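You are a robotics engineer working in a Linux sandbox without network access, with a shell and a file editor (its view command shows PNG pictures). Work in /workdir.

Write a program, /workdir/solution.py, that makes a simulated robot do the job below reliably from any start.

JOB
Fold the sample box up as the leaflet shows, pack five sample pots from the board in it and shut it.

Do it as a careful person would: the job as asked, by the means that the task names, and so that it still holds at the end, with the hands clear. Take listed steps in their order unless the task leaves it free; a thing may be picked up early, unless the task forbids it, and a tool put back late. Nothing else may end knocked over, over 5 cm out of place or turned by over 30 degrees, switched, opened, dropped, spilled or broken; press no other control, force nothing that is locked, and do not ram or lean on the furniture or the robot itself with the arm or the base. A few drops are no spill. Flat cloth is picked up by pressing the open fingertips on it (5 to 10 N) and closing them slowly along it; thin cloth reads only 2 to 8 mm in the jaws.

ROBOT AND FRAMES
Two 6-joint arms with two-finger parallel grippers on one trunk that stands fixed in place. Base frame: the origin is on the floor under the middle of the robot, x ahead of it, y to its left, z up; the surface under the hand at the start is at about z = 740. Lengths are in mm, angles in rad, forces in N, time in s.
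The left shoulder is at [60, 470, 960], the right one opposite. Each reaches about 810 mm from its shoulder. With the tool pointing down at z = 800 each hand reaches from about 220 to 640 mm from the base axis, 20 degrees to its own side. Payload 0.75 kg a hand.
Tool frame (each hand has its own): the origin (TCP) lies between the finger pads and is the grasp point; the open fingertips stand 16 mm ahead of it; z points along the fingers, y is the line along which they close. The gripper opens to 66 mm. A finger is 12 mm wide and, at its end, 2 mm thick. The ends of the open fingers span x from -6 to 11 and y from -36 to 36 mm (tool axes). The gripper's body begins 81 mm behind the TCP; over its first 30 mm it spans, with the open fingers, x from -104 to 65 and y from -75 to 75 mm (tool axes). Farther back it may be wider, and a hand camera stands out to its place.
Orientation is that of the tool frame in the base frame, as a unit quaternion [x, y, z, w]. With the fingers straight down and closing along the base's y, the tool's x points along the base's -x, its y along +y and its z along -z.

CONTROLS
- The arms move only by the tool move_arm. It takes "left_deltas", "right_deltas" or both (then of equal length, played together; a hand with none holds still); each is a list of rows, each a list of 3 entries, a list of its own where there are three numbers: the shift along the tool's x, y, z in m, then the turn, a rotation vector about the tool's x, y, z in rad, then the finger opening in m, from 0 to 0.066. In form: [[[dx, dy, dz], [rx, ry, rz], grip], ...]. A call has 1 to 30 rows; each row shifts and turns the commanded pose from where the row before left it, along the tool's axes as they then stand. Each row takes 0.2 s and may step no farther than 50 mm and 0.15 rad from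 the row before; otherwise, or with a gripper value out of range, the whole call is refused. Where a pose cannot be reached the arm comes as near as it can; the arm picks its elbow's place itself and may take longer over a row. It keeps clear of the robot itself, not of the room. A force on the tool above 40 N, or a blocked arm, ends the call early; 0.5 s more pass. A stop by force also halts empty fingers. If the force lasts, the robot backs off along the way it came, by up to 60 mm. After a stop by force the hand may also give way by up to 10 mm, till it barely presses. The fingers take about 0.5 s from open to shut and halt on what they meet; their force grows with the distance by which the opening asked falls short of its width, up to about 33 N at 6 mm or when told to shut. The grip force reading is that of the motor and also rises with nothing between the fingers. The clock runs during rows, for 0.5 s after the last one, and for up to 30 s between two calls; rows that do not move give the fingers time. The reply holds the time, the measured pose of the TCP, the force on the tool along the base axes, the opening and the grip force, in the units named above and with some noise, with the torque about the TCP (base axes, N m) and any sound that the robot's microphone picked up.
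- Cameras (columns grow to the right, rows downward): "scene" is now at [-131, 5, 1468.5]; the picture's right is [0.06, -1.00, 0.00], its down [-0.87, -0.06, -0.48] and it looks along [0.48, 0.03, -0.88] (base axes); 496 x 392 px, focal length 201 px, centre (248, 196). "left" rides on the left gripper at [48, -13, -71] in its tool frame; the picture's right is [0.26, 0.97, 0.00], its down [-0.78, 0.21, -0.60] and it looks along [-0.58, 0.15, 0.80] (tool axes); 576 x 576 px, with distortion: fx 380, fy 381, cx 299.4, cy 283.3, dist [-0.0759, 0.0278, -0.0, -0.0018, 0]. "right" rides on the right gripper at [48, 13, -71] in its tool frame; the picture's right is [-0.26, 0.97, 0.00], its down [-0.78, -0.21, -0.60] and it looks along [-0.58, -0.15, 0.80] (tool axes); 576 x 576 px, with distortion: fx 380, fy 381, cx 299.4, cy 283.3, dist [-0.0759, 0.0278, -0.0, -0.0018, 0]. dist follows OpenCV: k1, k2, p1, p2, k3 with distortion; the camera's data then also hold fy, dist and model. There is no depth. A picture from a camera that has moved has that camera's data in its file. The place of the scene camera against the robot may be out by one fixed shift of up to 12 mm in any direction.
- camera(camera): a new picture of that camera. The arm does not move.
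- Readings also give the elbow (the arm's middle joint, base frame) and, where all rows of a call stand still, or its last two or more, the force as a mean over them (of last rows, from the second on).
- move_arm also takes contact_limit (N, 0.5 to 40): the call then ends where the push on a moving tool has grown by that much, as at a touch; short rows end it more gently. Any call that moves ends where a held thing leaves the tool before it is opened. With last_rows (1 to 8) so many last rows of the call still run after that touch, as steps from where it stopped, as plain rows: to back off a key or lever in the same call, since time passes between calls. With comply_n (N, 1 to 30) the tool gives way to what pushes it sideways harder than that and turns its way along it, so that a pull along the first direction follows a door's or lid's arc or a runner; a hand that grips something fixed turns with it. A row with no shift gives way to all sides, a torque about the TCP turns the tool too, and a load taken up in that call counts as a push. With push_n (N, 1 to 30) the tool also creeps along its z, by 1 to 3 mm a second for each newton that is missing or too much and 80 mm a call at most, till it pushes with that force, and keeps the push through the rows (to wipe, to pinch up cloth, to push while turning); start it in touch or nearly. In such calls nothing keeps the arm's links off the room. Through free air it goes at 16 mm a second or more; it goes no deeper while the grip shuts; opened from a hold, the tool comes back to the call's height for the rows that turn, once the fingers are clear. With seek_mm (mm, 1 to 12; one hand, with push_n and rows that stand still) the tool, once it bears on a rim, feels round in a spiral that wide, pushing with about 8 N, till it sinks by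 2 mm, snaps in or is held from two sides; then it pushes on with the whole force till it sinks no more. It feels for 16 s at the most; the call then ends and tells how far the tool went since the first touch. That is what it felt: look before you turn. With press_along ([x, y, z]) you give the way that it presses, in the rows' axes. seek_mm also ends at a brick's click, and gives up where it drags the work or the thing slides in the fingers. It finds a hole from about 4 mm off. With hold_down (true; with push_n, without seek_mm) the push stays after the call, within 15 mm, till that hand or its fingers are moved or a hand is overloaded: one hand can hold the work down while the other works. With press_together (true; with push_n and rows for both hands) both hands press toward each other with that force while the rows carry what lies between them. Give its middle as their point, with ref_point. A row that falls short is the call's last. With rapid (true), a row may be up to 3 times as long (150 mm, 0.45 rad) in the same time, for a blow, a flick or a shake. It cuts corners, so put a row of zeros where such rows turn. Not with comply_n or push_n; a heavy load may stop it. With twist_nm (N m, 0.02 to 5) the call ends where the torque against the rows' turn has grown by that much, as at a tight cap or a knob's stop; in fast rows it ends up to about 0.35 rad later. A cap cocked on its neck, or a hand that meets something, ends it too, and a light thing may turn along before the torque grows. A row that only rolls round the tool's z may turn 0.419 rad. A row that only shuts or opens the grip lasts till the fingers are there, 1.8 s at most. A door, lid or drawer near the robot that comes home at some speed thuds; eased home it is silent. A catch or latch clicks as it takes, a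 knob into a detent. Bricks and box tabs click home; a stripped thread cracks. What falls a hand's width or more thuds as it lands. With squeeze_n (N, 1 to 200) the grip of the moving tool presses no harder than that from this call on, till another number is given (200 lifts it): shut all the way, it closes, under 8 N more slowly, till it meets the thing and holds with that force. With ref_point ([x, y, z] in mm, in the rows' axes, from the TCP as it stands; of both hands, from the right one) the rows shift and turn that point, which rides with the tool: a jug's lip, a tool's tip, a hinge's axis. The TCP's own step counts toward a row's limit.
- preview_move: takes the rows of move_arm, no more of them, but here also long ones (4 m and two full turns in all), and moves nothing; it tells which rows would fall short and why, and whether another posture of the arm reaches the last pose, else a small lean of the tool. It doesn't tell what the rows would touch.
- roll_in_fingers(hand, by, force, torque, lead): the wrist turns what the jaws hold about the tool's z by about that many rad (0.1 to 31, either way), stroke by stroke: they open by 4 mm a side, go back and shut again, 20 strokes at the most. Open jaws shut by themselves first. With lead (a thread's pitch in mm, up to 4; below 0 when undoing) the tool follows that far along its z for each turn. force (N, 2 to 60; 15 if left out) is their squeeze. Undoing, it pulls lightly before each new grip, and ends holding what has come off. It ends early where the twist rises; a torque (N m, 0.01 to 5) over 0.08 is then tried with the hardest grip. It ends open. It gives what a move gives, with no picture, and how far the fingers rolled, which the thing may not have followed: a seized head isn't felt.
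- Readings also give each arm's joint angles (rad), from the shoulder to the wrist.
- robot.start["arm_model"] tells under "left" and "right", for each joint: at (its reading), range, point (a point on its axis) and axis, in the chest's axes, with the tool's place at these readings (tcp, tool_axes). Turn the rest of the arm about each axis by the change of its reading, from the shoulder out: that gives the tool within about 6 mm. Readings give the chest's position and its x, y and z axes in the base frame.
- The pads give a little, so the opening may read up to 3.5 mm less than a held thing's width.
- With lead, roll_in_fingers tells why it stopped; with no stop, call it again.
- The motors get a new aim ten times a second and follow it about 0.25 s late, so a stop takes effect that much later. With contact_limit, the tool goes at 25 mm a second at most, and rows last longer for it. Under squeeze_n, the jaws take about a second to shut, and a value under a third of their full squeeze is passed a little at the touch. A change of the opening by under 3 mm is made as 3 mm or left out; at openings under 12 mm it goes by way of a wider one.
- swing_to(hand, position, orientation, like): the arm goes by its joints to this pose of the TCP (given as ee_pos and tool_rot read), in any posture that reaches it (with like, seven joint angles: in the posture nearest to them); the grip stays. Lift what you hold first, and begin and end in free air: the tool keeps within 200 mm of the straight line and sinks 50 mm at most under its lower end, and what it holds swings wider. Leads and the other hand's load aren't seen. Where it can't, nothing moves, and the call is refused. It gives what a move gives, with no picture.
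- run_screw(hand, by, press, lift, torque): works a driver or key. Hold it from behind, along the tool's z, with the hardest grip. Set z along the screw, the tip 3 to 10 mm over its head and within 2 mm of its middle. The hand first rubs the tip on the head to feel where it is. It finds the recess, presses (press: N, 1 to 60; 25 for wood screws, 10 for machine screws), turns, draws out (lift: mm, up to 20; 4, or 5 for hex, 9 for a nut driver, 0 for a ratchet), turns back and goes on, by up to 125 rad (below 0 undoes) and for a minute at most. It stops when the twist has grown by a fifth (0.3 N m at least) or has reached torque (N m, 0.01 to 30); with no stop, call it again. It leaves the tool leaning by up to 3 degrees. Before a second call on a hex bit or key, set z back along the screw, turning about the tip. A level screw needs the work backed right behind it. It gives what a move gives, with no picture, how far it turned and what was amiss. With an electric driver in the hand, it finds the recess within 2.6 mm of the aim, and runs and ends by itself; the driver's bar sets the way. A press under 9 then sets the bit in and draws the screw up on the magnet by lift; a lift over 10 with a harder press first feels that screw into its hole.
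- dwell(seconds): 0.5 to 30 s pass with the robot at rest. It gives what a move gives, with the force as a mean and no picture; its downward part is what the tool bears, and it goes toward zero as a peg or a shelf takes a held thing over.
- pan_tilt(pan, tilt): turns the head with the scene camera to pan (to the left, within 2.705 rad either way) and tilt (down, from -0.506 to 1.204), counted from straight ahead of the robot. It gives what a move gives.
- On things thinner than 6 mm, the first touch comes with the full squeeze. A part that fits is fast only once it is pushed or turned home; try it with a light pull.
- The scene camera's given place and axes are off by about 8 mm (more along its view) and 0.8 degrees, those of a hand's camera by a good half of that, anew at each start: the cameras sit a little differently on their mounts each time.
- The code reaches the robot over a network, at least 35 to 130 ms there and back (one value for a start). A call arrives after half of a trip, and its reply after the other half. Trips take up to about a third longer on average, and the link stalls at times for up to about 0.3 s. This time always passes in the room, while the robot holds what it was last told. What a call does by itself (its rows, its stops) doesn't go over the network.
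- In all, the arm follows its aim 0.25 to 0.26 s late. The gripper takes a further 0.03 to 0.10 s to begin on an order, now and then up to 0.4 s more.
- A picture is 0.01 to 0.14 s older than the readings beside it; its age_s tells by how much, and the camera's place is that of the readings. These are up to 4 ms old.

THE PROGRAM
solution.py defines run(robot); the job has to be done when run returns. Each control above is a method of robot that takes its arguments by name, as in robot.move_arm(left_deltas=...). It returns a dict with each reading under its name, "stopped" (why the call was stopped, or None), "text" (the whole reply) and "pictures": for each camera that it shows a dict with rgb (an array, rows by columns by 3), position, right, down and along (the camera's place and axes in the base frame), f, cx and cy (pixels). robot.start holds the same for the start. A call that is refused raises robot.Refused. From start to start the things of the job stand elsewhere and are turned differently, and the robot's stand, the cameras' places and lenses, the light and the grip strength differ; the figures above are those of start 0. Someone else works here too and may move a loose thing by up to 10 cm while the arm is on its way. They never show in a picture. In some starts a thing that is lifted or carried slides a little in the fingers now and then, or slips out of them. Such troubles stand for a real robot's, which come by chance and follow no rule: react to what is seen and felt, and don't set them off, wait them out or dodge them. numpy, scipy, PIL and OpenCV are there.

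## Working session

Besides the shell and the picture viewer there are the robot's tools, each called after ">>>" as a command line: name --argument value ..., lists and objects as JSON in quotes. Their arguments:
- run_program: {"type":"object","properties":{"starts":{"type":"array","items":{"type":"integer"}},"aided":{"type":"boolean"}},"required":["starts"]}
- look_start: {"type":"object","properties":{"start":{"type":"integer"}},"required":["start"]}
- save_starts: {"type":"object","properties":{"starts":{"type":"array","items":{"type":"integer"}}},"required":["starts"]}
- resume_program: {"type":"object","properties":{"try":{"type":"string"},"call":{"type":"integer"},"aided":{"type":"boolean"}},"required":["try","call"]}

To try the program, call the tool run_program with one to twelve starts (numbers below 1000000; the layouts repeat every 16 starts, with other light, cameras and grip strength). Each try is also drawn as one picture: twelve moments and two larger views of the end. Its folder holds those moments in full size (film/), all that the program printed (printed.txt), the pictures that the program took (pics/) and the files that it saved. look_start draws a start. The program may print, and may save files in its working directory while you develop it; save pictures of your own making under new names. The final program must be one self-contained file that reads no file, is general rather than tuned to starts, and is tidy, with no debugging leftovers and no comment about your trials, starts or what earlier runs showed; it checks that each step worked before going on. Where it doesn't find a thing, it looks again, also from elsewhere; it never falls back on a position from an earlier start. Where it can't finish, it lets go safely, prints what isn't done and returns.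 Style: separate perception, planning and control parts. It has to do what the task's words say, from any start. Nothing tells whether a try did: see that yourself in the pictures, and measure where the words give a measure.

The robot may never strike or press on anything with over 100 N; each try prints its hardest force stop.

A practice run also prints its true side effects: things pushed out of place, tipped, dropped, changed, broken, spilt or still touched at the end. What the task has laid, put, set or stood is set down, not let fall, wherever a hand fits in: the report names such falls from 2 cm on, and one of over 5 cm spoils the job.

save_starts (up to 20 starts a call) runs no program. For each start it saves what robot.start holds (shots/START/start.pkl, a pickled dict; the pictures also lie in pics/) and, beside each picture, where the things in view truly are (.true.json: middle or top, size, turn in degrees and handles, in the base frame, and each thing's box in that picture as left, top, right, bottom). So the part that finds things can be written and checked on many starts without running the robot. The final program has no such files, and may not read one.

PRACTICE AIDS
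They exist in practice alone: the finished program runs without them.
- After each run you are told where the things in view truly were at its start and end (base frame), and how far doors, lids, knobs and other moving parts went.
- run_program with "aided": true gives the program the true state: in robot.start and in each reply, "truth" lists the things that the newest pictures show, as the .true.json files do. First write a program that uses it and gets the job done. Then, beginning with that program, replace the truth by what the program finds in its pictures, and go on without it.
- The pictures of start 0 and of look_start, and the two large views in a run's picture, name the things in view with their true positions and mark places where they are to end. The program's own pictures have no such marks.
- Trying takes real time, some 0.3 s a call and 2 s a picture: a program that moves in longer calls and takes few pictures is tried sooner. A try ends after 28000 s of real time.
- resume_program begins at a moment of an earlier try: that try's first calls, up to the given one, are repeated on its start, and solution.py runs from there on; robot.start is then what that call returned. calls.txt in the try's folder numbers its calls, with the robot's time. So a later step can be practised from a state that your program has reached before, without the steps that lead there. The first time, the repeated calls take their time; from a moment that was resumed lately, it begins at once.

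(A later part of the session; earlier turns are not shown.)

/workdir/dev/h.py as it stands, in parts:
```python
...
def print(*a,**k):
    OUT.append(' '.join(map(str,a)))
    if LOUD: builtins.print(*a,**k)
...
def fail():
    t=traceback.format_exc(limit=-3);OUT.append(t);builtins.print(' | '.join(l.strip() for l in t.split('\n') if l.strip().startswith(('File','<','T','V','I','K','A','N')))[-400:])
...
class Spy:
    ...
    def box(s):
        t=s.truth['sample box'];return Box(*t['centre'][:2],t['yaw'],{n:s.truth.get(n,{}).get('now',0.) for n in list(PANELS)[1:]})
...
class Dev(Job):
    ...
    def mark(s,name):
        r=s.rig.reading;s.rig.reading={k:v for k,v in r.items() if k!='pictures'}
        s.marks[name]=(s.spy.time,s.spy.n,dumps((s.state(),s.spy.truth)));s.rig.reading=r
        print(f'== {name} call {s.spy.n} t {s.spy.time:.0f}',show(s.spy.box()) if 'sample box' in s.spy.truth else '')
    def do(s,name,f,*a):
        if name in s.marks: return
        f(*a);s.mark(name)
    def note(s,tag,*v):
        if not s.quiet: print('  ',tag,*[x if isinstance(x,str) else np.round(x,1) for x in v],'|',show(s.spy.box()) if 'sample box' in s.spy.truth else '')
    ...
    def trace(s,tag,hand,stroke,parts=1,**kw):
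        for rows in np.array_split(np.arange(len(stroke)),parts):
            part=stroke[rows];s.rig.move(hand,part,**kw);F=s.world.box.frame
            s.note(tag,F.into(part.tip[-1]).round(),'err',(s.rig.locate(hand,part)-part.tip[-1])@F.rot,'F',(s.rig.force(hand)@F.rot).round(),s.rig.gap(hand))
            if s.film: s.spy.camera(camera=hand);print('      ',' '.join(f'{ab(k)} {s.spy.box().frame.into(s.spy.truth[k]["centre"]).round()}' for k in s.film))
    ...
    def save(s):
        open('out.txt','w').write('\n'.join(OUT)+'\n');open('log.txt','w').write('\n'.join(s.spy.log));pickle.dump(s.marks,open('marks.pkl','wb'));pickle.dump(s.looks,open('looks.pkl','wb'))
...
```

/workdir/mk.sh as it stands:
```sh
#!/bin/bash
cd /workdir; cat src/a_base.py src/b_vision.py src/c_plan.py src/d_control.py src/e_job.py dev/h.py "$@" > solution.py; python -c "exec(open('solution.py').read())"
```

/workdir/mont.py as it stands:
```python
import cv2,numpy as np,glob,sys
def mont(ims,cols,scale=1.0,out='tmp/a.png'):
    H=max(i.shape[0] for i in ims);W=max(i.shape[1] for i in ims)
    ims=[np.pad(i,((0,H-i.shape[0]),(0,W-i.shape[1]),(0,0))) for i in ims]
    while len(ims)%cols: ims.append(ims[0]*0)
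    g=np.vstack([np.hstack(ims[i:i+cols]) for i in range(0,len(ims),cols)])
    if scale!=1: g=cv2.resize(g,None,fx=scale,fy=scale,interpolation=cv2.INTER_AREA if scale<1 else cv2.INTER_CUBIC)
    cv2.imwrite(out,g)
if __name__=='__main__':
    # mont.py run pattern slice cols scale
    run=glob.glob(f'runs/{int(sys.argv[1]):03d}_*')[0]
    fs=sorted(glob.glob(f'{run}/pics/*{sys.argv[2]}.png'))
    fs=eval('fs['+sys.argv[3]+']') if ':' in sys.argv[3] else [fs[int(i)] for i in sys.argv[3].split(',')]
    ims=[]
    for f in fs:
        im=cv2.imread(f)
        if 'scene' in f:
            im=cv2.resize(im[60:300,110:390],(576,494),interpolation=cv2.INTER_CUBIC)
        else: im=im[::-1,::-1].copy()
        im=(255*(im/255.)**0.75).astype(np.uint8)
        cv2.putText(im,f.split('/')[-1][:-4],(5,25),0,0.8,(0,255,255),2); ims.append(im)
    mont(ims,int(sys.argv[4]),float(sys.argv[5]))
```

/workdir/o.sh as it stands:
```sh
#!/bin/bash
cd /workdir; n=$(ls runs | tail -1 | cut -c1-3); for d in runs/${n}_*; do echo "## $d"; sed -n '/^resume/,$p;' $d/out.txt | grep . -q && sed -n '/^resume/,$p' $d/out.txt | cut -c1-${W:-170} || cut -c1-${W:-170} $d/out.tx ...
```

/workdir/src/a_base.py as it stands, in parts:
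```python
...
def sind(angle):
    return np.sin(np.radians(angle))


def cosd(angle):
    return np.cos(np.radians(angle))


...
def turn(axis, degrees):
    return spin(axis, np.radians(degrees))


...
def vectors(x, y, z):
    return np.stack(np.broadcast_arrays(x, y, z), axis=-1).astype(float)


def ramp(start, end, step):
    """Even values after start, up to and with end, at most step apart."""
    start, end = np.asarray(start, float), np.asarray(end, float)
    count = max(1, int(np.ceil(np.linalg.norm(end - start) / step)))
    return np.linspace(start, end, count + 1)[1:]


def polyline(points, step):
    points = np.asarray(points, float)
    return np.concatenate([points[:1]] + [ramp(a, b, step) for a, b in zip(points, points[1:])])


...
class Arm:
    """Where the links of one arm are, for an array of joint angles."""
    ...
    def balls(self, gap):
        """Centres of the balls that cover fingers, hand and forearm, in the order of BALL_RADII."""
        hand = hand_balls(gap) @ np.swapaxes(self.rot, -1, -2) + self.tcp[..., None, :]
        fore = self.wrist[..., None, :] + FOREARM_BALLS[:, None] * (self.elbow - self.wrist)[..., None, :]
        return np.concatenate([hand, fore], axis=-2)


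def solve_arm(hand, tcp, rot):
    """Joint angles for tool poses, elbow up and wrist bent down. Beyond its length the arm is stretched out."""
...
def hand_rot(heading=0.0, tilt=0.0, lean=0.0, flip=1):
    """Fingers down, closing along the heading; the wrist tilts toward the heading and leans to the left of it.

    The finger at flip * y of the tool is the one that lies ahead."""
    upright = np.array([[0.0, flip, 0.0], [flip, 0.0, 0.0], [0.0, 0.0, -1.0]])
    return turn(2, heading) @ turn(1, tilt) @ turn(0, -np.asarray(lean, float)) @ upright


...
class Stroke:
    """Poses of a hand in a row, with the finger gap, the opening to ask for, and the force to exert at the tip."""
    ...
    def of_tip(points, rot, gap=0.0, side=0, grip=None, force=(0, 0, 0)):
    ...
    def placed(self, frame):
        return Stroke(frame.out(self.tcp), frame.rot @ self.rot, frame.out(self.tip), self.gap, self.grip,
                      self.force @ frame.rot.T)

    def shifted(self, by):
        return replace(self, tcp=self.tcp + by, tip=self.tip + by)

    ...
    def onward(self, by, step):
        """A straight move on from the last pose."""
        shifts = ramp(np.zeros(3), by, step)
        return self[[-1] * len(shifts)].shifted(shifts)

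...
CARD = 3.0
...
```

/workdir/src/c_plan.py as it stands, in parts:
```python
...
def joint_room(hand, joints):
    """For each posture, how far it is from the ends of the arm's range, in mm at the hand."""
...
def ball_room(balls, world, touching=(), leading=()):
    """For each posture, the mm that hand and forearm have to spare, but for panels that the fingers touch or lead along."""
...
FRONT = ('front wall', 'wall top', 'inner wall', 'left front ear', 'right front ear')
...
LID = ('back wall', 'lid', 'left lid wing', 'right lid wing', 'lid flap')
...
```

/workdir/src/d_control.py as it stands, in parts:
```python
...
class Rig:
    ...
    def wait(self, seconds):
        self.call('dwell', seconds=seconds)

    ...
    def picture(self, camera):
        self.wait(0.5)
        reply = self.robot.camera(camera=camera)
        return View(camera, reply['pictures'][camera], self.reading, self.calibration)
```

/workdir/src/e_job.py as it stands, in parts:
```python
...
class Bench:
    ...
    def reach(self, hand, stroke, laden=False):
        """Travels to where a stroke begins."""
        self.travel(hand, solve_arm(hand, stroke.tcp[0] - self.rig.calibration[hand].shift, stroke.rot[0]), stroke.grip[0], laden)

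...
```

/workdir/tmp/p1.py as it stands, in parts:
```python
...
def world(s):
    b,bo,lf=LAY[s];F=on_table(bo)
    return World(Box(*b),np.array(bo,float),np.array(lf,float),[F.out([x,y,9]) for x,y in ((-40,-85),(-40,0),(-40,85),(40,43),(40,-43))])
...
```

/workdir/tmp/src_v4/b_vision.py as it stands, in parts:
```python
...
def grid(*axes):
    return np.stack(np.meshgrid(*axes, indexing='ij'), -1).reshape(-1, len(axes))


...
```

```bash
cd /workdir && ./o.sh; python mont.py 78 "t" 2: 3 0.8
```

```text
## runs/078_start7
resume swept 1408.6 1408.6
   down [ 28.  16. 111.] err [0.1 0.4 0.4] F [-5.  1.  2.] 0.0 | 341,215,-29 RS:89 RFE:90 RBE:90 FW:89 WT:91 IW:88 BW:90 LID:43 RLW:99 LF:63 LS:90 LFE:90 LBE:90 LLW:90
   down [50. 33. 82.] err [-1.1 -2.1  1.6] F [-5. -0.  3.] 0.0 | 341,215,-29 LID:51
   open [50. 27. 73.] err [-1.1 -2.5  2.2] F [-4.  1.  4.] 65.9 | 327,191,-36 LID:39
   stop [50. 76. 40.] err [-0.2  0.   0.1] F [-3.  1.  2.] 58.9 | 309,168,-43 LID:34
17.5 (np.float64(-90.0), np.float64(25.0), np.float64(0.0))
== low call 583 t 1428 300,165,-47 BW:84 LID:28
   near [ 50. -76.  93.] err [-3.4 -2.1 -2.3] F [ 3. -5.  2.] 0.0 | 300,165,-47 
   poke [ 50. -73.  86.] err [-3.3 -2.  -1.9] F [ 3. -4.  1.] 0.0 | 300,165,-47 
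   poke [ 50. -68.  80.] err [-3.  -1.8 -1. ] F [ 3. -5.  0.] 0.0 | 300,165,-47 
   poke [ 50. -62.  75.] err [-1.9 -2.7 -2.5] F [ 2. -4.  1.] 0.0 | 300,165,-47 
   poke [ 50. -55.  72.] err [-2.5 -2.6 -2.3] F [ 4. -6.  0.] 0.0 | 300,165,-47 
   in [ 50. -57.  68.] err [-2.1 -2.3 -2.4] F [-1.  1.  1.] 0.0 | 300,165,-47 
   in [ 50. -57.  64.] err [-2.6 -1.4 -0.9] F [-1.  1.  2.] 0.0 | 300,165,-47 
   in [ 50. -58.  61.] err [-1.9 -1.5 -1.3] F [-2.  1.  2.] 0.0 | 300,165,-47 
== in call 595 t 1440 300,165,-47 
   lid [50. 75. 40.] err [ 0.6  5.9 -0. ] F [ 6.  4. -1.] 58.6 | 286,127,-65 BW:90 LID:15 LF:53
   lid [50. 75. 40.] err [0.5 8.2 2.5] F [7. 4. 0.] 58.6 | 286,127,-65 
   lid [50. 75. 40.] err [0.1 8.4 3.7] F [5. 4. 1.] 55.4 | 286,127,-65 
   out [ 50. -80.  66.] err [-1.4 -1.6 -2.3] F [-4.  6. -2.] 0.0 | 286,126,-65 LID:19 LF:48
   out [  50. -110.   90.] err [-1.7  0.9 -2.5] F [-4.  5. -2.] 0.0 | 286,126,-65 LID:25 LF:54
   lid [50. 75. 40.] err [1.2 6.6 5.2] F [5. 4. 2.] 55.4 | 286,126,-65 LID:28
   lid [50. 75. 40.] err [1.2 9.1 4.8] F [6. 5. 2.] 55.4 | 286,126,-65 
   lid [50. 75. 40.] err [1.9 9.7 7.2] F [4. 5. 5.] 55.4 | 286,126,-65 
   lid [50. 75. 40.] err [ 2.5 10.2  7.8] F [5. 4. 4.] 55.4 | 286,126,-65 
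== shut call 608 t 1452 286,126,-65 
   lid [50. 75. 40.] err [2.5 5.6 4.8] F [-2.  2.  4.] 55.4 | 284,124,-66 
   lid [50. 75. 40.] err [1.  4.2 2.4] F [-2.  2.  2.] 55.4 | 284,123,-66 
   lid [50. 75. 40.] err [-0.7  0.4  0.5] F [-5.  1.  1.] 58.2 | 284,122,-67 
   after | 284,122,-67 
```

View /workdir/tmp/a.png

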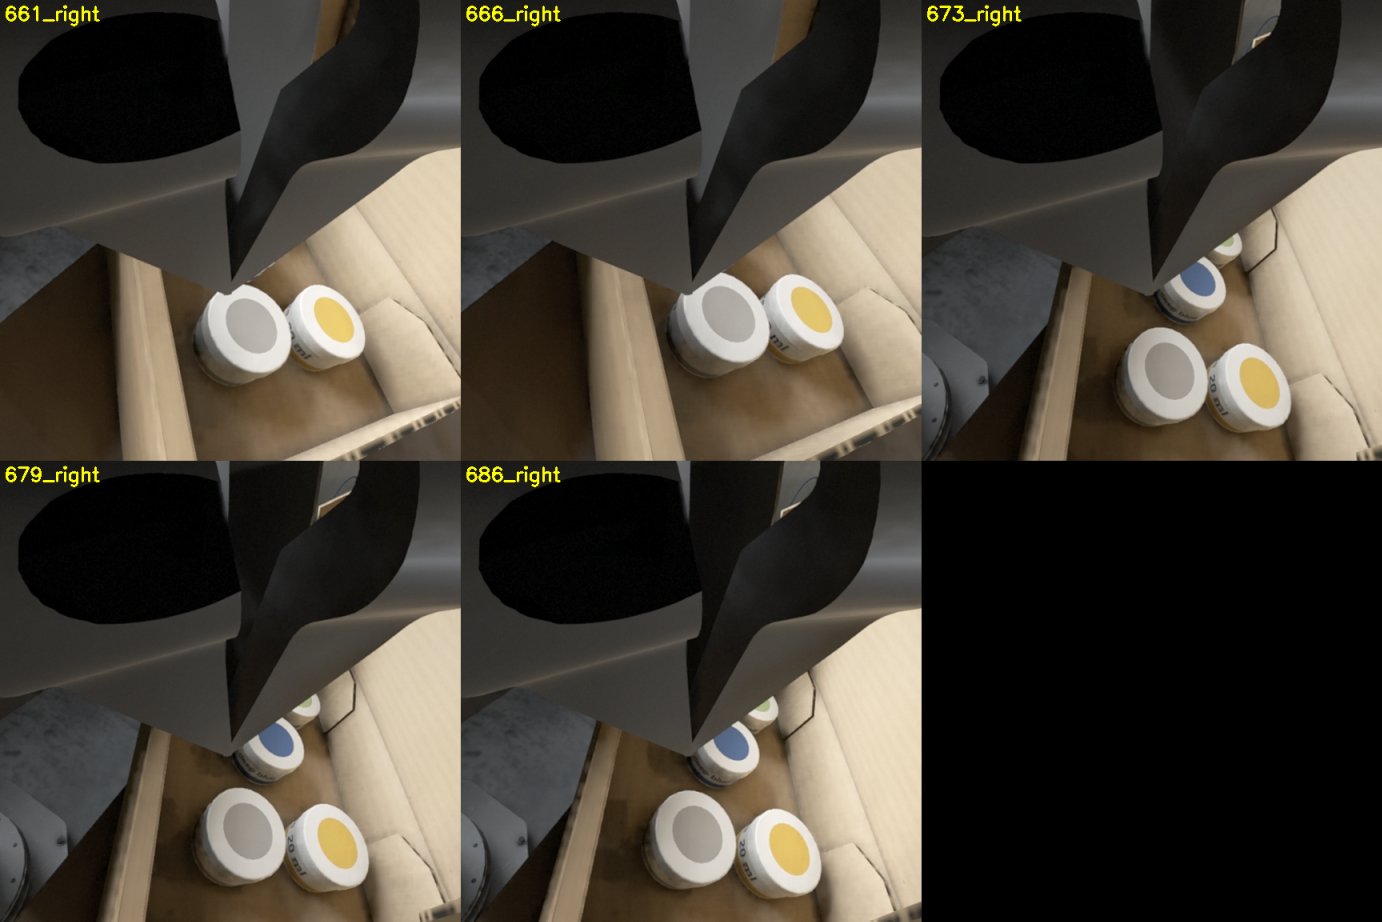

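```bash
cd /workdir && cat > dev/x5.py <<'E'
def lid_pt(alpha,s,off=CARD/2):
    return vectors(0,74-s*cosd(alpha)+off*sind(alpha),50.7+s*sind(alpha)+off*cosd(alpha))
def tuck_pt(alpha,phi,r,off=CARD/2):
    d=phi-alpha
    return lid_pt(alpha,138.3,0)+vectors(0,-r*cosd(d)-off*sind(d),-r*sind(d)+off*cosd(d))
def run(robot):
    j=Dev(robot);j.cheat=True;rig=j.rig;e=j.extra
    def best(hand,pts,heads,leans,mid):
        b=None;F=j.world.box.frame
        for head,lean,roll in grid(heads,leans,[0,90,180,-90]):
            rot=hand_rot(head,lean)@turn(2,roll);s=Stroke.of_tip(pts,rot).placed(F)
            q=solve_arm(hand,s.tcp,s.rot);bl=Arm(hand,q).balls(0.)
            m=min(joint_room(hand,q).min(),ball_room(bl,j.world,FRONT,LID).min(),20)-abs(head-mid)/10+(roll%180>0)*3
            if b is None or m>b[0]: b=(m,rot,head,lean,roll)
        print(hand,b[0],b[2:]);return b[1]
    def go(hand,tag,pts,n=1): j.trace(tag,hand,Stroke.of_tip(pts,e[hand]).placed(e['F']),n)
    psi=ramp(40,90,5);al=ramp(90,24,5)
    sweep=np.r_[vectors(0,[235,225,210],[100,102,105]),vectors(0,74+170*cosd(psi),1.5+170*sind(psi)),lid_pt(al,np.interp(al,[24,50,90],[100,118,121]))]
    def first():
        e['F']=F=j.spy.box().frame;j.world.box=j.spy.box()
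        e['right']=best('right',np.array([[0,-78,30],tuck_pt(16,110,26),lid_pt(0,125)]),np.arange(-135,-44,15.),[35,42],-90)
        e['left']=best('left',np.r_[sweep[::5],[[0,77,38]]],np.arange(45,136,15.),[20,28],90)
        j.reach('right',Stroke.of_tip([0,-90,110],e['right']).placed(F));go('right','stop',polyline([[0,-90,110],[0,-86,35],[0,-77.5,30]],15))
        j.reach('left',Stroke.of_tip(sweep[0]+100*Z,e['left']).placed(F));go('left','down',ramp(sweep[0]+100*Z,sweep[0],25))
        go('left','sweep',sweep,4)
    try:
        j.do('swept',first)
        go('right','round',polyline([[0,-84,34],[0,-102,60],[0,-100,95],tuck_pt(24,63,26,12),tuck_pt(24,63,26)],10))
        go('left','up',polyline([lid_pt(24,100),lid_pt(24,95,22),[0,86,80],[0,84,40],[0,77,38],[0,75,38]],18),3);j.mark('backed')
        ph=ramp(63,114,5);go('right','poke',tuck_pt(np.linspace(24,21,len(ph)),ph,28),4);rig.picture('right')
        go('right','in',tuck_pt(np.array([19,17,15.,13,11]),112,np.array([28,27,26,22,17])),5);j.mark('in')
        go('right','over',np.r_[tuck_pt(np.array([10,10,9.]),np.array([100,92,88]),np.array([12,6,1])),lid_pt(np.array([8,8.]),np.array([138,128]),3)],5)
        go('right','shut',lid_pt(np.array([6,4,2,0,-1,-2.]),128),3);rig.picture('right');j.mark('shut')
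        rig.wait(5)
        go('right','off',lid_pt(np.array([0,2,4,7,10,14,20.]),128),3);rig.wait(5);j.note('after');rig.picture('right')
        go('left','off',polyline([[0,75,38],[0,90,42],[0,100,120]],10),2);rig.wait(10);j.note('after');rig.picture('left')
        print([j.spy.truth[k]['now'] for k in ('back wall','lid','lid flap')])
    except Exception: fail()
    finally: j.save()
E
./mk.sh dev/x5.py
```

```text
(no output)
```

>>> resume_program --try "074_start7" --call 563 --aided true

```text
start 7: the program ran to its end; ended at 1472 s after 47 calls; force stops 0; side effects: sample box lid is still touched; picture: runs/079_start7/film.png
truly, at the start (base frame, mm): sample box middle [404.0, 277.0, 741.0], turned -96.0 degrees; sample pot middle [378.0, 3.0, 761.0], turned -148.0 degrees; sample box inside top [405.0, 277.0, 743.0], turned -96.0 degrees; sample pot middle [453.0, -127.0, 761.0], turned -97.0 degrees; sample pot middle [453.0, -37.0, 761.0], turned -114.0 degrees; sample pot middle [528.0, -77.0, 761.0], turned -80.0 degrees; sample pot middle [378.0, -87.0, 761.0], turned -131.0 degrees; sample box front wall middle [305.0, 288.0, 741.0], turned to -0.0 degrees (shut 90.0, open 0.0); sample box wall top middle [278.0, 291.0, 741.0], turned to -0.0 degrees (shut 90.0, open 0.0); sample box right side middle [389.0, 151.0, 741.0], turned to 0.0 degrees (shut 90.0, open 0.0); sample box inner wall middle [251.0, 294.0, 741.0], turned to -0.0 degrees (shut 90.0, open 0.0); sample box right front ear middle [290.0, 163.0, 741.0], turned to -0.0 degrees (shut 90.0, open 0.0); sample box back wall middle [502.0, 266.0, 741.0], turned to -0.0 degrees (shut 90.0, open 0.0); sample box left side middle [418.0, 402.0, 741.0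], turned to 0.0 degrees (shut 90.0, open 0.0); sample box left front ear middle [318.0, 413.0, 741.0], turned to -0.0 degrees (shut 90.0, open 0.0); sample box right back ear middle [487.0, 140.0, 741.0], turned to 0.0 degrees (shut 90.0, open 0.0)
truly, at the end (base frame, mm): sample box middle [342.0, 220.0, 741.0], turned -26.0 degrees; sample pot middle [306.0, 265.0, 755.0], turned 123.0 degrees; sample box inside top [342.0, 221.0, 743.0], turned -26.0 degrees; sample pot middle [399.0, 224.0, 755.0], turned -53.0 degrees; sample pot middle [335.0, 222.0, 755.0], turned 64.0 degrees; sample pot middle [284.0, 222.0, 755.0], turned -111.0 degrees; sample pot middle [374.0, 178.0, 755.0], turned -123.0 degrees; sample box lid middle [385.0, 307.0, 849.0], turned to 42.6 degrees (shut 90.0, open 0.0); sample box lid flap middle [374.0, 285.0, 924.0], turned to 67.6 degrees (shut 90.0, open 0.0); sample box wall top middle [310.0, 156.0, 790.0], turned to 90.9 degrees (shut 90.0, open 0.0); sample box inner wall middle [312.0, 159.0, 766.0], turned to 88.2 degrees (shut 90.0, open 0.0); sample box front wall middle [309.0, 153.0, 766.0], turned to 89.4 degrees (shut 90.0, open 0.0); sample box right lid wing middle [461.0, 249.0, 851.0], turned to 99.4 degrees (shut 90.0, open 0.0); sample box left lid wing middle [290.0, 334.0, 851.0], turned to 90.0 degrees (shut 90.0, open 0.0); sample box back wall middle [381.0, 300.0, 761.0], turned to 52.5 degrees (shut 90.0, open 0.0); sample box left side middle [251.0, 265.0, 766.0], turned to 89.7 degrees (shut 90.0, open 0.0)
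truly, parts that move: sample box front wall turns from 90 (shut) to 0 (open) degrees: -0 at the start, -0 to 89.4 on the way, 89.4 at the end; sample box wall top turns from 90 (shut) to 0 (open) degrees: -0 at the start, -0 to 91 on the way, 90.9 at the end; sample box right side turns from 90 (shut) to 0 (open) degrees: 0 at the start, 0 to 89.4 on the way, 89.4 at the end; sample box inner wall turns from 90 (shut) to 0 (open) degrees: -0 at the start, -0 to 88.2 on the way, 88.2 at the end; sample box right front ear turns from 90 (shut) to 0 (open) degrees: -0 at the start, -0 to 89.6 on the way, 89.6 at the end; sample box back wall turns from 90 (shut) to 0 (open) degrees: -0 at the start, -0 to 90.6 on the way, 52.5 at the end; sample box left side turns from 90 (shut) to 0 (open) degrees: 0 at the start, 0 to 89.7 on the way, 89.7 at the end; sample box left front ear turns from 90 (shut) to 0 (open) degrees: -0 at the start, -0 to -0 on the way, -0 at the end
```

```bash
cd /workdir && ./o.sh; python mont.py 79 "t" 2: 2 0.8
```

```text
## runs/079_start7
resume pot 28 1385.9 1385.9
right 15.03948192632539 (np.float64(-105.0), np.float64(42.0), np.float64(180.0))
left 23.0 (np.float64(90.0), np.float64(20.0), np.float64(90.0))
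   stop [  0. -78.  30.] err [-4.4 -0.9 -2.6] F [ 1. -8.  2.] 0.0 | 344,232,-27 RS:89 RFE:90 RBE:86 FW:89 WT:91 IW:88 BW:43 RLW:99 LF:63 LS:90 LFE:90 LBE:87 LLW:90
   down [ -0. 235. 100.] err [-0.5 -2.5  0.6] F [1. 0. 2.] 0.6 | 344,233,-27 
   sweep [ -0. 159. 149.] err [-1.1 -1.   0.4] F [ 5.  3. -1.] 0.6 | 344,233,-27 LID:3
   sweep [  0.  66. 171.] err [-0.6  2.4 -0.1] F [4. 3. 0.] 0.6 | 344,233,-27 LID:9
   sweep [  0.   3. 145.] err [0.2 2.7 0.6] F [1. 2. 3.] 0.6 | 344,233,-27 LID:40
   sweep [ -0. -17.  93.] err [-0.5 -1.3  2.6] F [ 1. -0.  3.] 0.6 | 344,233,-27 BW:90 LID:66
== swept call 573 t 1415 344,233,-27 
   round [ -0. -73.  92.] err [-3.  -1.7 -1.2] F [ 1. -8.  2.] 0.0 | 344,233,-27 
   up [ -0.  26. 100.] err [-3.8 -0.8  0.6] F [ 1. -0.  2.] 0.6 | 344,233,-27 
   up [ 0. 85. 67.] err [-1.2 -1.3  0.4] F [-1. -0.  1.] 0.6 | 344,233,-27 RBE:90 LF:64 LBE:90
   up [-0. 75. 38.] err [ 1.9  8.2 11.5] F [-11.   6.  37.] 0.6 | 346,232,-27 
== backed call 577 t 1423 346,232,-27 
   poke [  0. -71.  84.] err [-1.9 -0.3 -1.1] F [ 1. -8.  1.] 0.0 | 347,230,-28 LF:78
   poke [ -0. -66.  78.] err [-2.4 -0.8 -2.3] F [  2. -11.   1.] 0.0 | 347,230,-28 LF:92
   poke [  0. -59.  74.] err [-3.5 -2.2 -3.6] F [  1. -10.   2.] 0.0 | 347,230,-28 LF:104
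   poke [  0. -55.  72.] err [-4.1 -1.3 -2.9] F [  2. -11.   2.] 0.0 | 348,230,-28 LID:64 LF:111
   in [ -0. -57.  68.] err [-4.  -0.7 -2.4] F [-0.  1.  2.] 0.0 | 348,230,-28 LF:109
   in [ -0. -57.  64.] err [-3.9 -1.3 -3.5] F [-1. -3.  2.] 0.0 | 348,230,-28 LID:66
   in [ -0. -58.  61.] err [-3.8 -1.7 -3.4] F [-1.  0.  1.] 0.0 | 348,230,-28 LID:68
   in [ -0. -59.  60.] err [-3.7 -1.5 -5.3] F [-2.  4.  1.] 0.0 | 348,229,-28 LF:106
   in [ -0. -60.  60.] err [-3.7 -1.9 -3.7] F [-2.  8. -2.] 0.0 | 348,229,-28 LF:104
== in call 588 t 1433 348,229,-28 
   over [  0. -64.  63.] err [-3.7 -1.1 -3.3] F [-2.  8. -2.] 0.0 | 348,229,-28 LF:100
   over [ -0. -65.  69.] err [-3.3 -2.2 -5.6] F [-2.  5. -4.] 0.0 | 348,229,-28 LID:66 LF:96
   over [ -0. -64.  72.] err [-3.4 -2.2 -3.9] F [-1.  6. -2.] 0.0 | 348,229,-28 LID:64
   over [ -0. -62.  73.] err [-3.2 -2.  -1. ] F [ 2. -9.  1.] 0.0 | 348,229,-28 LID:62 LF:98
   over [ -0. -52.  71.] err [-3.3 -2.6 -2.3] F [  2. -11.   2.] 0.0 | 348,229,-28 LF:112
   shut [ -0. -54.  61.] err [-3.1 -1.8 -2. ] F [-1. -0.  3.] 0.0 | 348,229,-28 LID:66 LF:113
   shut [  0. -54.  52.] err [-2.9 -2.4 -4.5] F [ 0. -5.  2.] 0.0 | 348,229,-28 LID:72
   shut [  0. -54.  48.] err [-2.8 -1.9 -0.5] F [ 1. -9.  7.] 0.0 | 348,229,-28 
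== shut call 598 t 1441 348,229,-28 
   off [ -0. -54.  61.] err [-3.  -3.7 -6.7] F [-1.  2. -3.] 0.0 | 349,229,-28 LID:68 LF:111
   off [ -0. -52.  74.] err [-3.1 -1.1 -4.7] F [ 1. -2. -3.] 0.0 | 349,228,-28 LID:62 LF:114
   off [ -0. -46.  96.] err [ -2.8  -3.  -10.2] F [ 0. -3. -1.] 0.0 | 349,228,-28 LID:54
   after | 349,228,-28 LID:52
   off [ 0. 94. 71.] err [-0.8 -1.2 -0.3] F [-0.  0. -3.] 0.0 | 342,220,-26 RBE:87 BW:61 LID:44 LBE:88
   off [  0. 100. 120.] err [-0.7 -1.4 -0.7] F [ 0. -0. -3.] 0.0 | 342,220,-26 BW:53 LF:68
   after | 342,220,-26 
[52.5, 42.6, 67.6]
```

View /workdir/tmp/a.png

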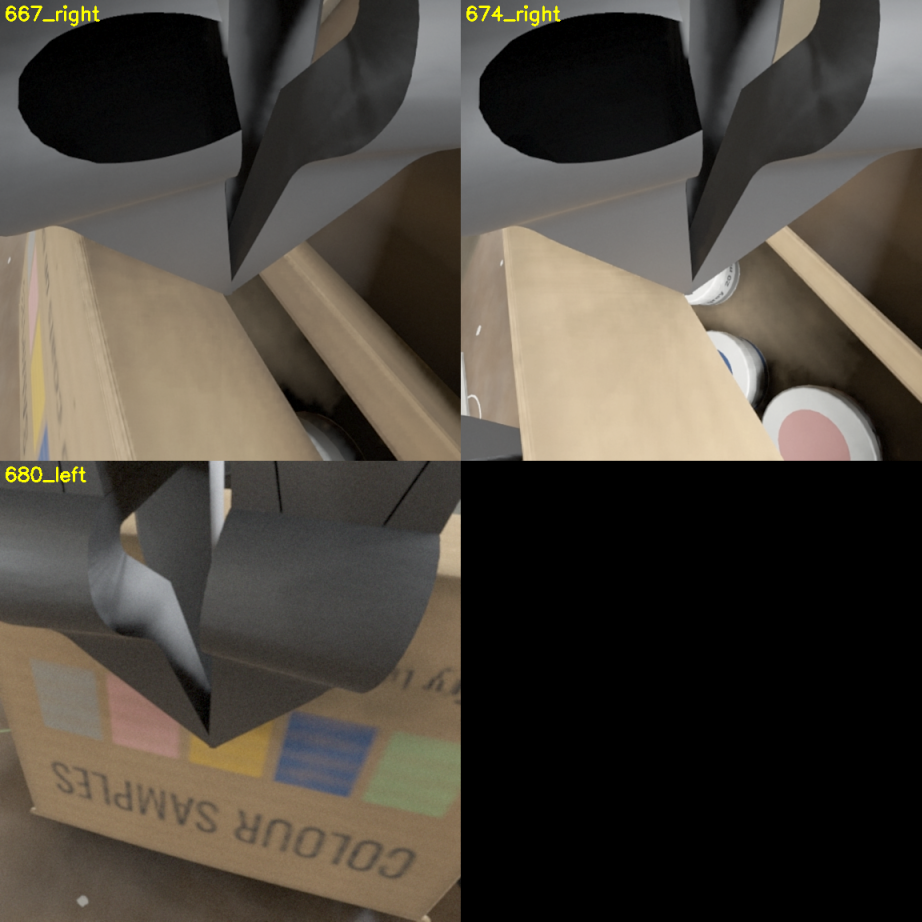

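```bash
cd /workdir && cat > dev/x5.py <<'E'
def lid_pt(alpha,s,off=CARD/2):
    return vectors(0,74-s*cosd(alpha)+off*sind(alpha),50.7+s*sind(alpha)+off*cosd(alpha))
def sweep(flip):
    psi=ramp(40,90,5);al=ramp(90,32,4)
    pts=np.r_[vectors(0,[235,225,210],[100,102,105]),vectors(0,74+170*cosd(psi),1.5+170*sind(psi)),lid_pt(al,np.interp(al,[32,60,90],[56,110,121]))]
    n=len(pts)-len(al)
    s=Stroke.of_tip(pts,hand_rot(90,np.r_[[20]*n,np.interp(al,[32,60],[36,20])],0,flip),np.r_[np.linspace(20,66,n),[66]*len(al)],-flip)
    rear=vectors(0,[79,76,74,73.5],40);_,y,z=(rear-lid_pt(32,54)).T
    return s,Stroke.of_tip(rear,hand_rot(90,-np.degrees(np.arctan2(z,y)),0,flip),np.minimum(np.hypot(y,z),66),flip)
def run(robot):
    j=Dev(robot);j.cheat=True;rig=j.rig;e=j.extra
    def front(pts,tilt=-25,flip=None): return Stroke.of_tip(pts,hand_rot(90,tilt,0,flip or e['right']),35,flip or e['right']).placed(e['F'])
    def first():
        e['F']=F=j.spy.box().frame;j.world.box=j.spy.box()
        def room(hand,s): return joint_room(hand,solve_arm(hand,s.tcp,s.rot)).min()
        r={f:room('right',front(np.array([lid_pt(32,130)+20*Z,lid_pt(20,104),lid_pt(0,128)]),flip=f)) for f in (1,-1)};e['right']=max(r,key=r.get);print(r)
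        r={f:room('left',(sweep(f)[0]+sweep(f)[1]).placed(F)) for f in (1,-1)};e['left']=max(r,key=r.get);print(r)
        s,stop=sweep(e['left']);s=s.placed(F)
        j.reach('right',front([0,-92,110],-38));j.trace('stop','right',front(polyline([[0,-92,110],[0,-86,38],[0,-77,36]],15),-38))
        j.reach('left',s[0].shifted(100*Z));j.trace('down','left',s[0].shifted(100*Z).onward(-100*Z,25))
        j.trace('sweep','left',s,5);j.trace('back','left',stop.placed(F))
    try:
        j.do('swept',first)
        p=polyline([[0,-84,38],[0,-102,60],[0,-100,125],lid_pt(32,131,22),lid_pt(32,130)],12)
        j.trace('round','right',front(p,np.interp(np.arange(len(p)),[3,9],[-38,-25])))
        j.trace('down','right',front(lid_pt(np.array([30,28,26,25.]),130)));j.mark('backed')
        j.trace('poke','right',front(lid_pt(np.linspace(25,21,8),np.linspace(127,104,8))),4);rig.picture('right')
        j.trace('in','right',front(lid_pt(np.array([19,17,15,13.]),np.array([104,104,105,106]))),4);j.mark('in')
        j.trace('over','right',front(lid_pt(np.array([12.5,12,11,10,9.]),np.array([111,116,121,125,128]))),2)
        j.trace('shut','right',front(lid_pt(np.array([7,5,3,1,0,-1,-2.]),128)),4);rig.picture('right');j.mark('shut')
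        rig.wait(5)
        j.trace('off','right',front(lid_pt(np.array([0,2,4,7,10,14,20.]),128)),3);rig.wait(5);j.note('after');rig.picture('right')
        s=sweep(e['left'])[1][-1];j.trace('off','left',(s.onward(12*Y,4)+s.shifted(12*Y).onward(60*Z,15)).placed(e['F']),2);rig.wait(10);j.note('after');rig.picture('left')
        print([j.spy.truth[k]['now'] for k in ('back wall','lid','lid flap')])
    except Exception: fail()
    finally: j.save()
E
./mk.sh dev/x5.py
```

```text
(no output)
```

>>> resume_program --try "074_start7" --call 563 --aided true

```text
start 7: the program ran to its end; ended at 1411 s after 10 calls; force stops 0; side effects: sample box front is still touched; sample box back is still touched; sample box lid is still touched; picture: runs/080_start7/film.png
truly, at the start (base frame, mm): sample box middle [404.0, 277.0, 741.0], turned -96.0 degrees; sample pot middle [378.0, 3.0, 761.0], turned -148.0 degrees; sample box inside top [405.0, 277.0, 743.0], turned -96.0 degrees; sample pot middle [453.0, -127.0, 761.0], turned -97.0 degrees; sample pot middle [453.0, -37.0, 761.0], turned -114.0 degrees; sample pot middle [528.0, -77.0, 761.0], turned -80.0 degrees; sample pot middle [378.0, -87.0, 761.0], turned -131.0 degrees; sample box front wall middle [305.0, 288.0, 741.0], turned to -0.0 degrees (shut 90.0, open 0.0); sample box wall top middle [278.0, 291.0, 741.0], turned to -0.0 degrees (shut 90.0, open 0.0); sample box right side middle [389.0, 151.0, 741.0], turned to 0.0 degrees (shut 90.0, open 0.0); sample box inner wall middle [251.0, 294.0, 741.0], turned to -0.0 degrees (shut 90.0, open 0.0); sample box right front ear middle [290.0, 163.0, 741.0], turned to -0.0 degrees (shut 90.0, open 0.0); sample box back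 wall middle [502.0, 266.0, 741.0], turned to -0.0 degrees (shut 90.0, open 0.0); sample box left side middle [418.0, 402.0, 741.0], turned to 0.0 degrees (shut 90.0, open 0.0); sample box left front ear middle [318.0, 413.0, 741.0], turned to -0.0 degrees (shut 90.0, open 0.0); sample box right back ear middle [487.0, 140.0, 741.0], turned to 0.0 degrees (shut 90.0, open 0.0)
truly, at the end (base frame, mm): sample box middle [344.0, 231.0, 741.0], turned -27.0 degrees; sample pot middle [309.0, 277.0, 755.0], turned 122.0 degrees; sample box inside top [344.0, 233.0, 743.0], turned -27.0 degrees; sample pot middle [401.0, 235.0, 755.0], turned -54.0 degrees; sample pot middle [338.0, 234.0, 755.0], turned 63.0 degrees; sample pot middle [286.0, 234.0, 755.0], turned -112.0 degrees; sample pot middle [375.0, 189.0, 755.0], turned -124.0 degrees; sample box front wall middle [310.0, 165.0, 766.0], turned to 89.7 degrees (shut 90.0, open 0.0); sample box wall top middle [312.0, 168.0, 790.0], turned to 90.9 degrees (shut 90.0, open 0.0); sample box inner wall middle [313.0, 172.0, 766.0], turned to 88.2 degrees (shut 90.0, open 0.0); sample box back wall middle [377.0, 297.0, 766.0], turned to 90.5 degrees (shut 90.0, open 0.0); sample box lid middle [351.0, 246.0, 829.0], turned to 55.6 degrees (shut 90.0, open 0.0); sample box right front ear middle [376.0, 135.0, 766.0], turned to 89.6 degrees (shut 90.0, open 0.0); sample box right back ear middle [442.0, 261.0, 766.0], turned to 90.0 degrees (shut 90.0, open 0.0); sample box lid flap middle [317.0, 179.0, 858.0], turned to 62.7 degrees (shut 90.0, open 0.0); sample box left back ear middle [310.0, 328.0, 766.0], turned to 90.0 degrees (shut 90.0, open 0.0)
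truly, parts that move: sample box front wall turns from 90 (shut) to 0 (open) degrees: -0 at the start, -0 to 89.7 on the way, 89.7 at the end; sample box wall top turns from 90 (shut) to 0 (open) degrees: -0 at the start, -0 to 91 on the way, 90.9 at the end; sample box right side turns from 90 (shut) to 0 (open) degrees: 0 at the start, 0 to 89.4 on the way, 89.4 at the end; sample box inner wall turns from 90 (shut) to 0 (open) degrees: -0 at the start, -0 to 88.2 on the way, 88.2 at the end; sample box right front ear turns from 90 (shut) to 0 (open) degrees: -0 at the start, -0 to 89.6 on the way, 89.6 at the end; sample box back wall turns from 90 (shut) to 0 (open) degrees: -0 at the start, -0 to 90.5 on the way, 90.5 at the end; sample box left side turns from 90 (shut) to 0 (open) degrees: 0 at the start, 0 to 89.7 on the way, 89.7 at the end; sample box left front ear turns from 90 (shut) to 0 (open) degrees: -0 at the start, -0 to -0 on the way, -0 at the end
Traceback (most recent call last): | File "solution.py", line 2199, in trace | File "solution.py", line 1781, in move | File "solution.py", line 1705, in follow | <run_path>.Trouble: a pose is beyond the reach of the right arm
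```

```bash
cd /workdir && ./o.sh; python mont.py 80 "t" 2: 2 0.7
```

```text
## runs/080_start7
resume pot 28 1385.9 1385.9
{1: np.float64(-38.84150333729596), -1: np.float64(-38.84150333729596)}
{1: np.float64(126.33624867415546), -1: np.float64(30.87634921922297)}
   stop [ -0. -77.  36.] err [-2.7 -1.4 -1. ] F [ 1. -6.  1.] 34.2 | 344,231,-27 RS:89 RFE:90 RBE:86 FW:89 WT:91 IW:88 BW:43 RLW:99 LF:63 LS:90 LFE:90 LBE:87 LLW:90
   down [ -0. 235. 100.] err [-0.  -1.3  1. ] F [0. 1. 2.] 19.8 | 344,231,-27 
   sweep [  0. 172. 141.] err [-0.   0.5  0.9] F [ 5.  3. -2.] 38.7 | 344,232,-27 LID:2
   sweep [ -0.  89. 171.] err [-0.8  0.7  0.1] F [6. 3. 0.] 62.1 | 344,232,-27 LID:5
   sweep [  0.  38. 159.] err [-0.2  2.8  3.5] F [0. 2. 3.] 65.9 | 344,232,-27 BW:90 LID:19
   sweep [  0.  17. 124.] err [0.4 0.1 1.8] F [-0.  1.  3.] 65.9 | 344,232,-27 LID:39
   sweep [-0. 27. 82.] err [-0.4 -2.   3.5] F [-3. -1.  4.] 65.9 | 344,232,-27 RBE:90 LID:57 LBE:90
   back [-0. 74. 40.] err [-0.6  2.5  1.5] F [-3.  2.  3.] 59.8 | 344,231,-27 
== swept call 573 t 1411 344,231,-27 
Traceback (most recent call last):
  File "solution.py", line 2199, in trace
    part=stroke[rows];s.rig.move(hand,part,**kw);F=s.world.box.frame
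                      ~~~~~~~~~~^^^^^^^^^^^^^^^^
  File "solution.py", line 1781, in move
    if not self.follow(hand, stroke, **options):
           ~~~~~~~~~~~^^^^^^^^^^^^^^^^^^^^^^^^^
  File "solution.py", line 1705, in follow
    raise Trouble(f'a pose is beyond the reach of the {hand} arm')
<run_path>.Trouble: a pose is beyond the reach of the right armTraceback (most recent call last):
  File "/workdir/mont.py", line 22, in <module>
    mont(ims,int(sys.argv[4]),float(sys.argv[5]))
    ~~~~^^^^^^^^^^^^^^^^^^^^^^^^^^^^^^^^^^^^^^^^^
  File "/workdir/mont.py", line 3, in mont
    H=max(i.shape[0] for i in ims);W=max(i.shape[1] for i in ims)
ValueError: max() iterable argument is empty
```

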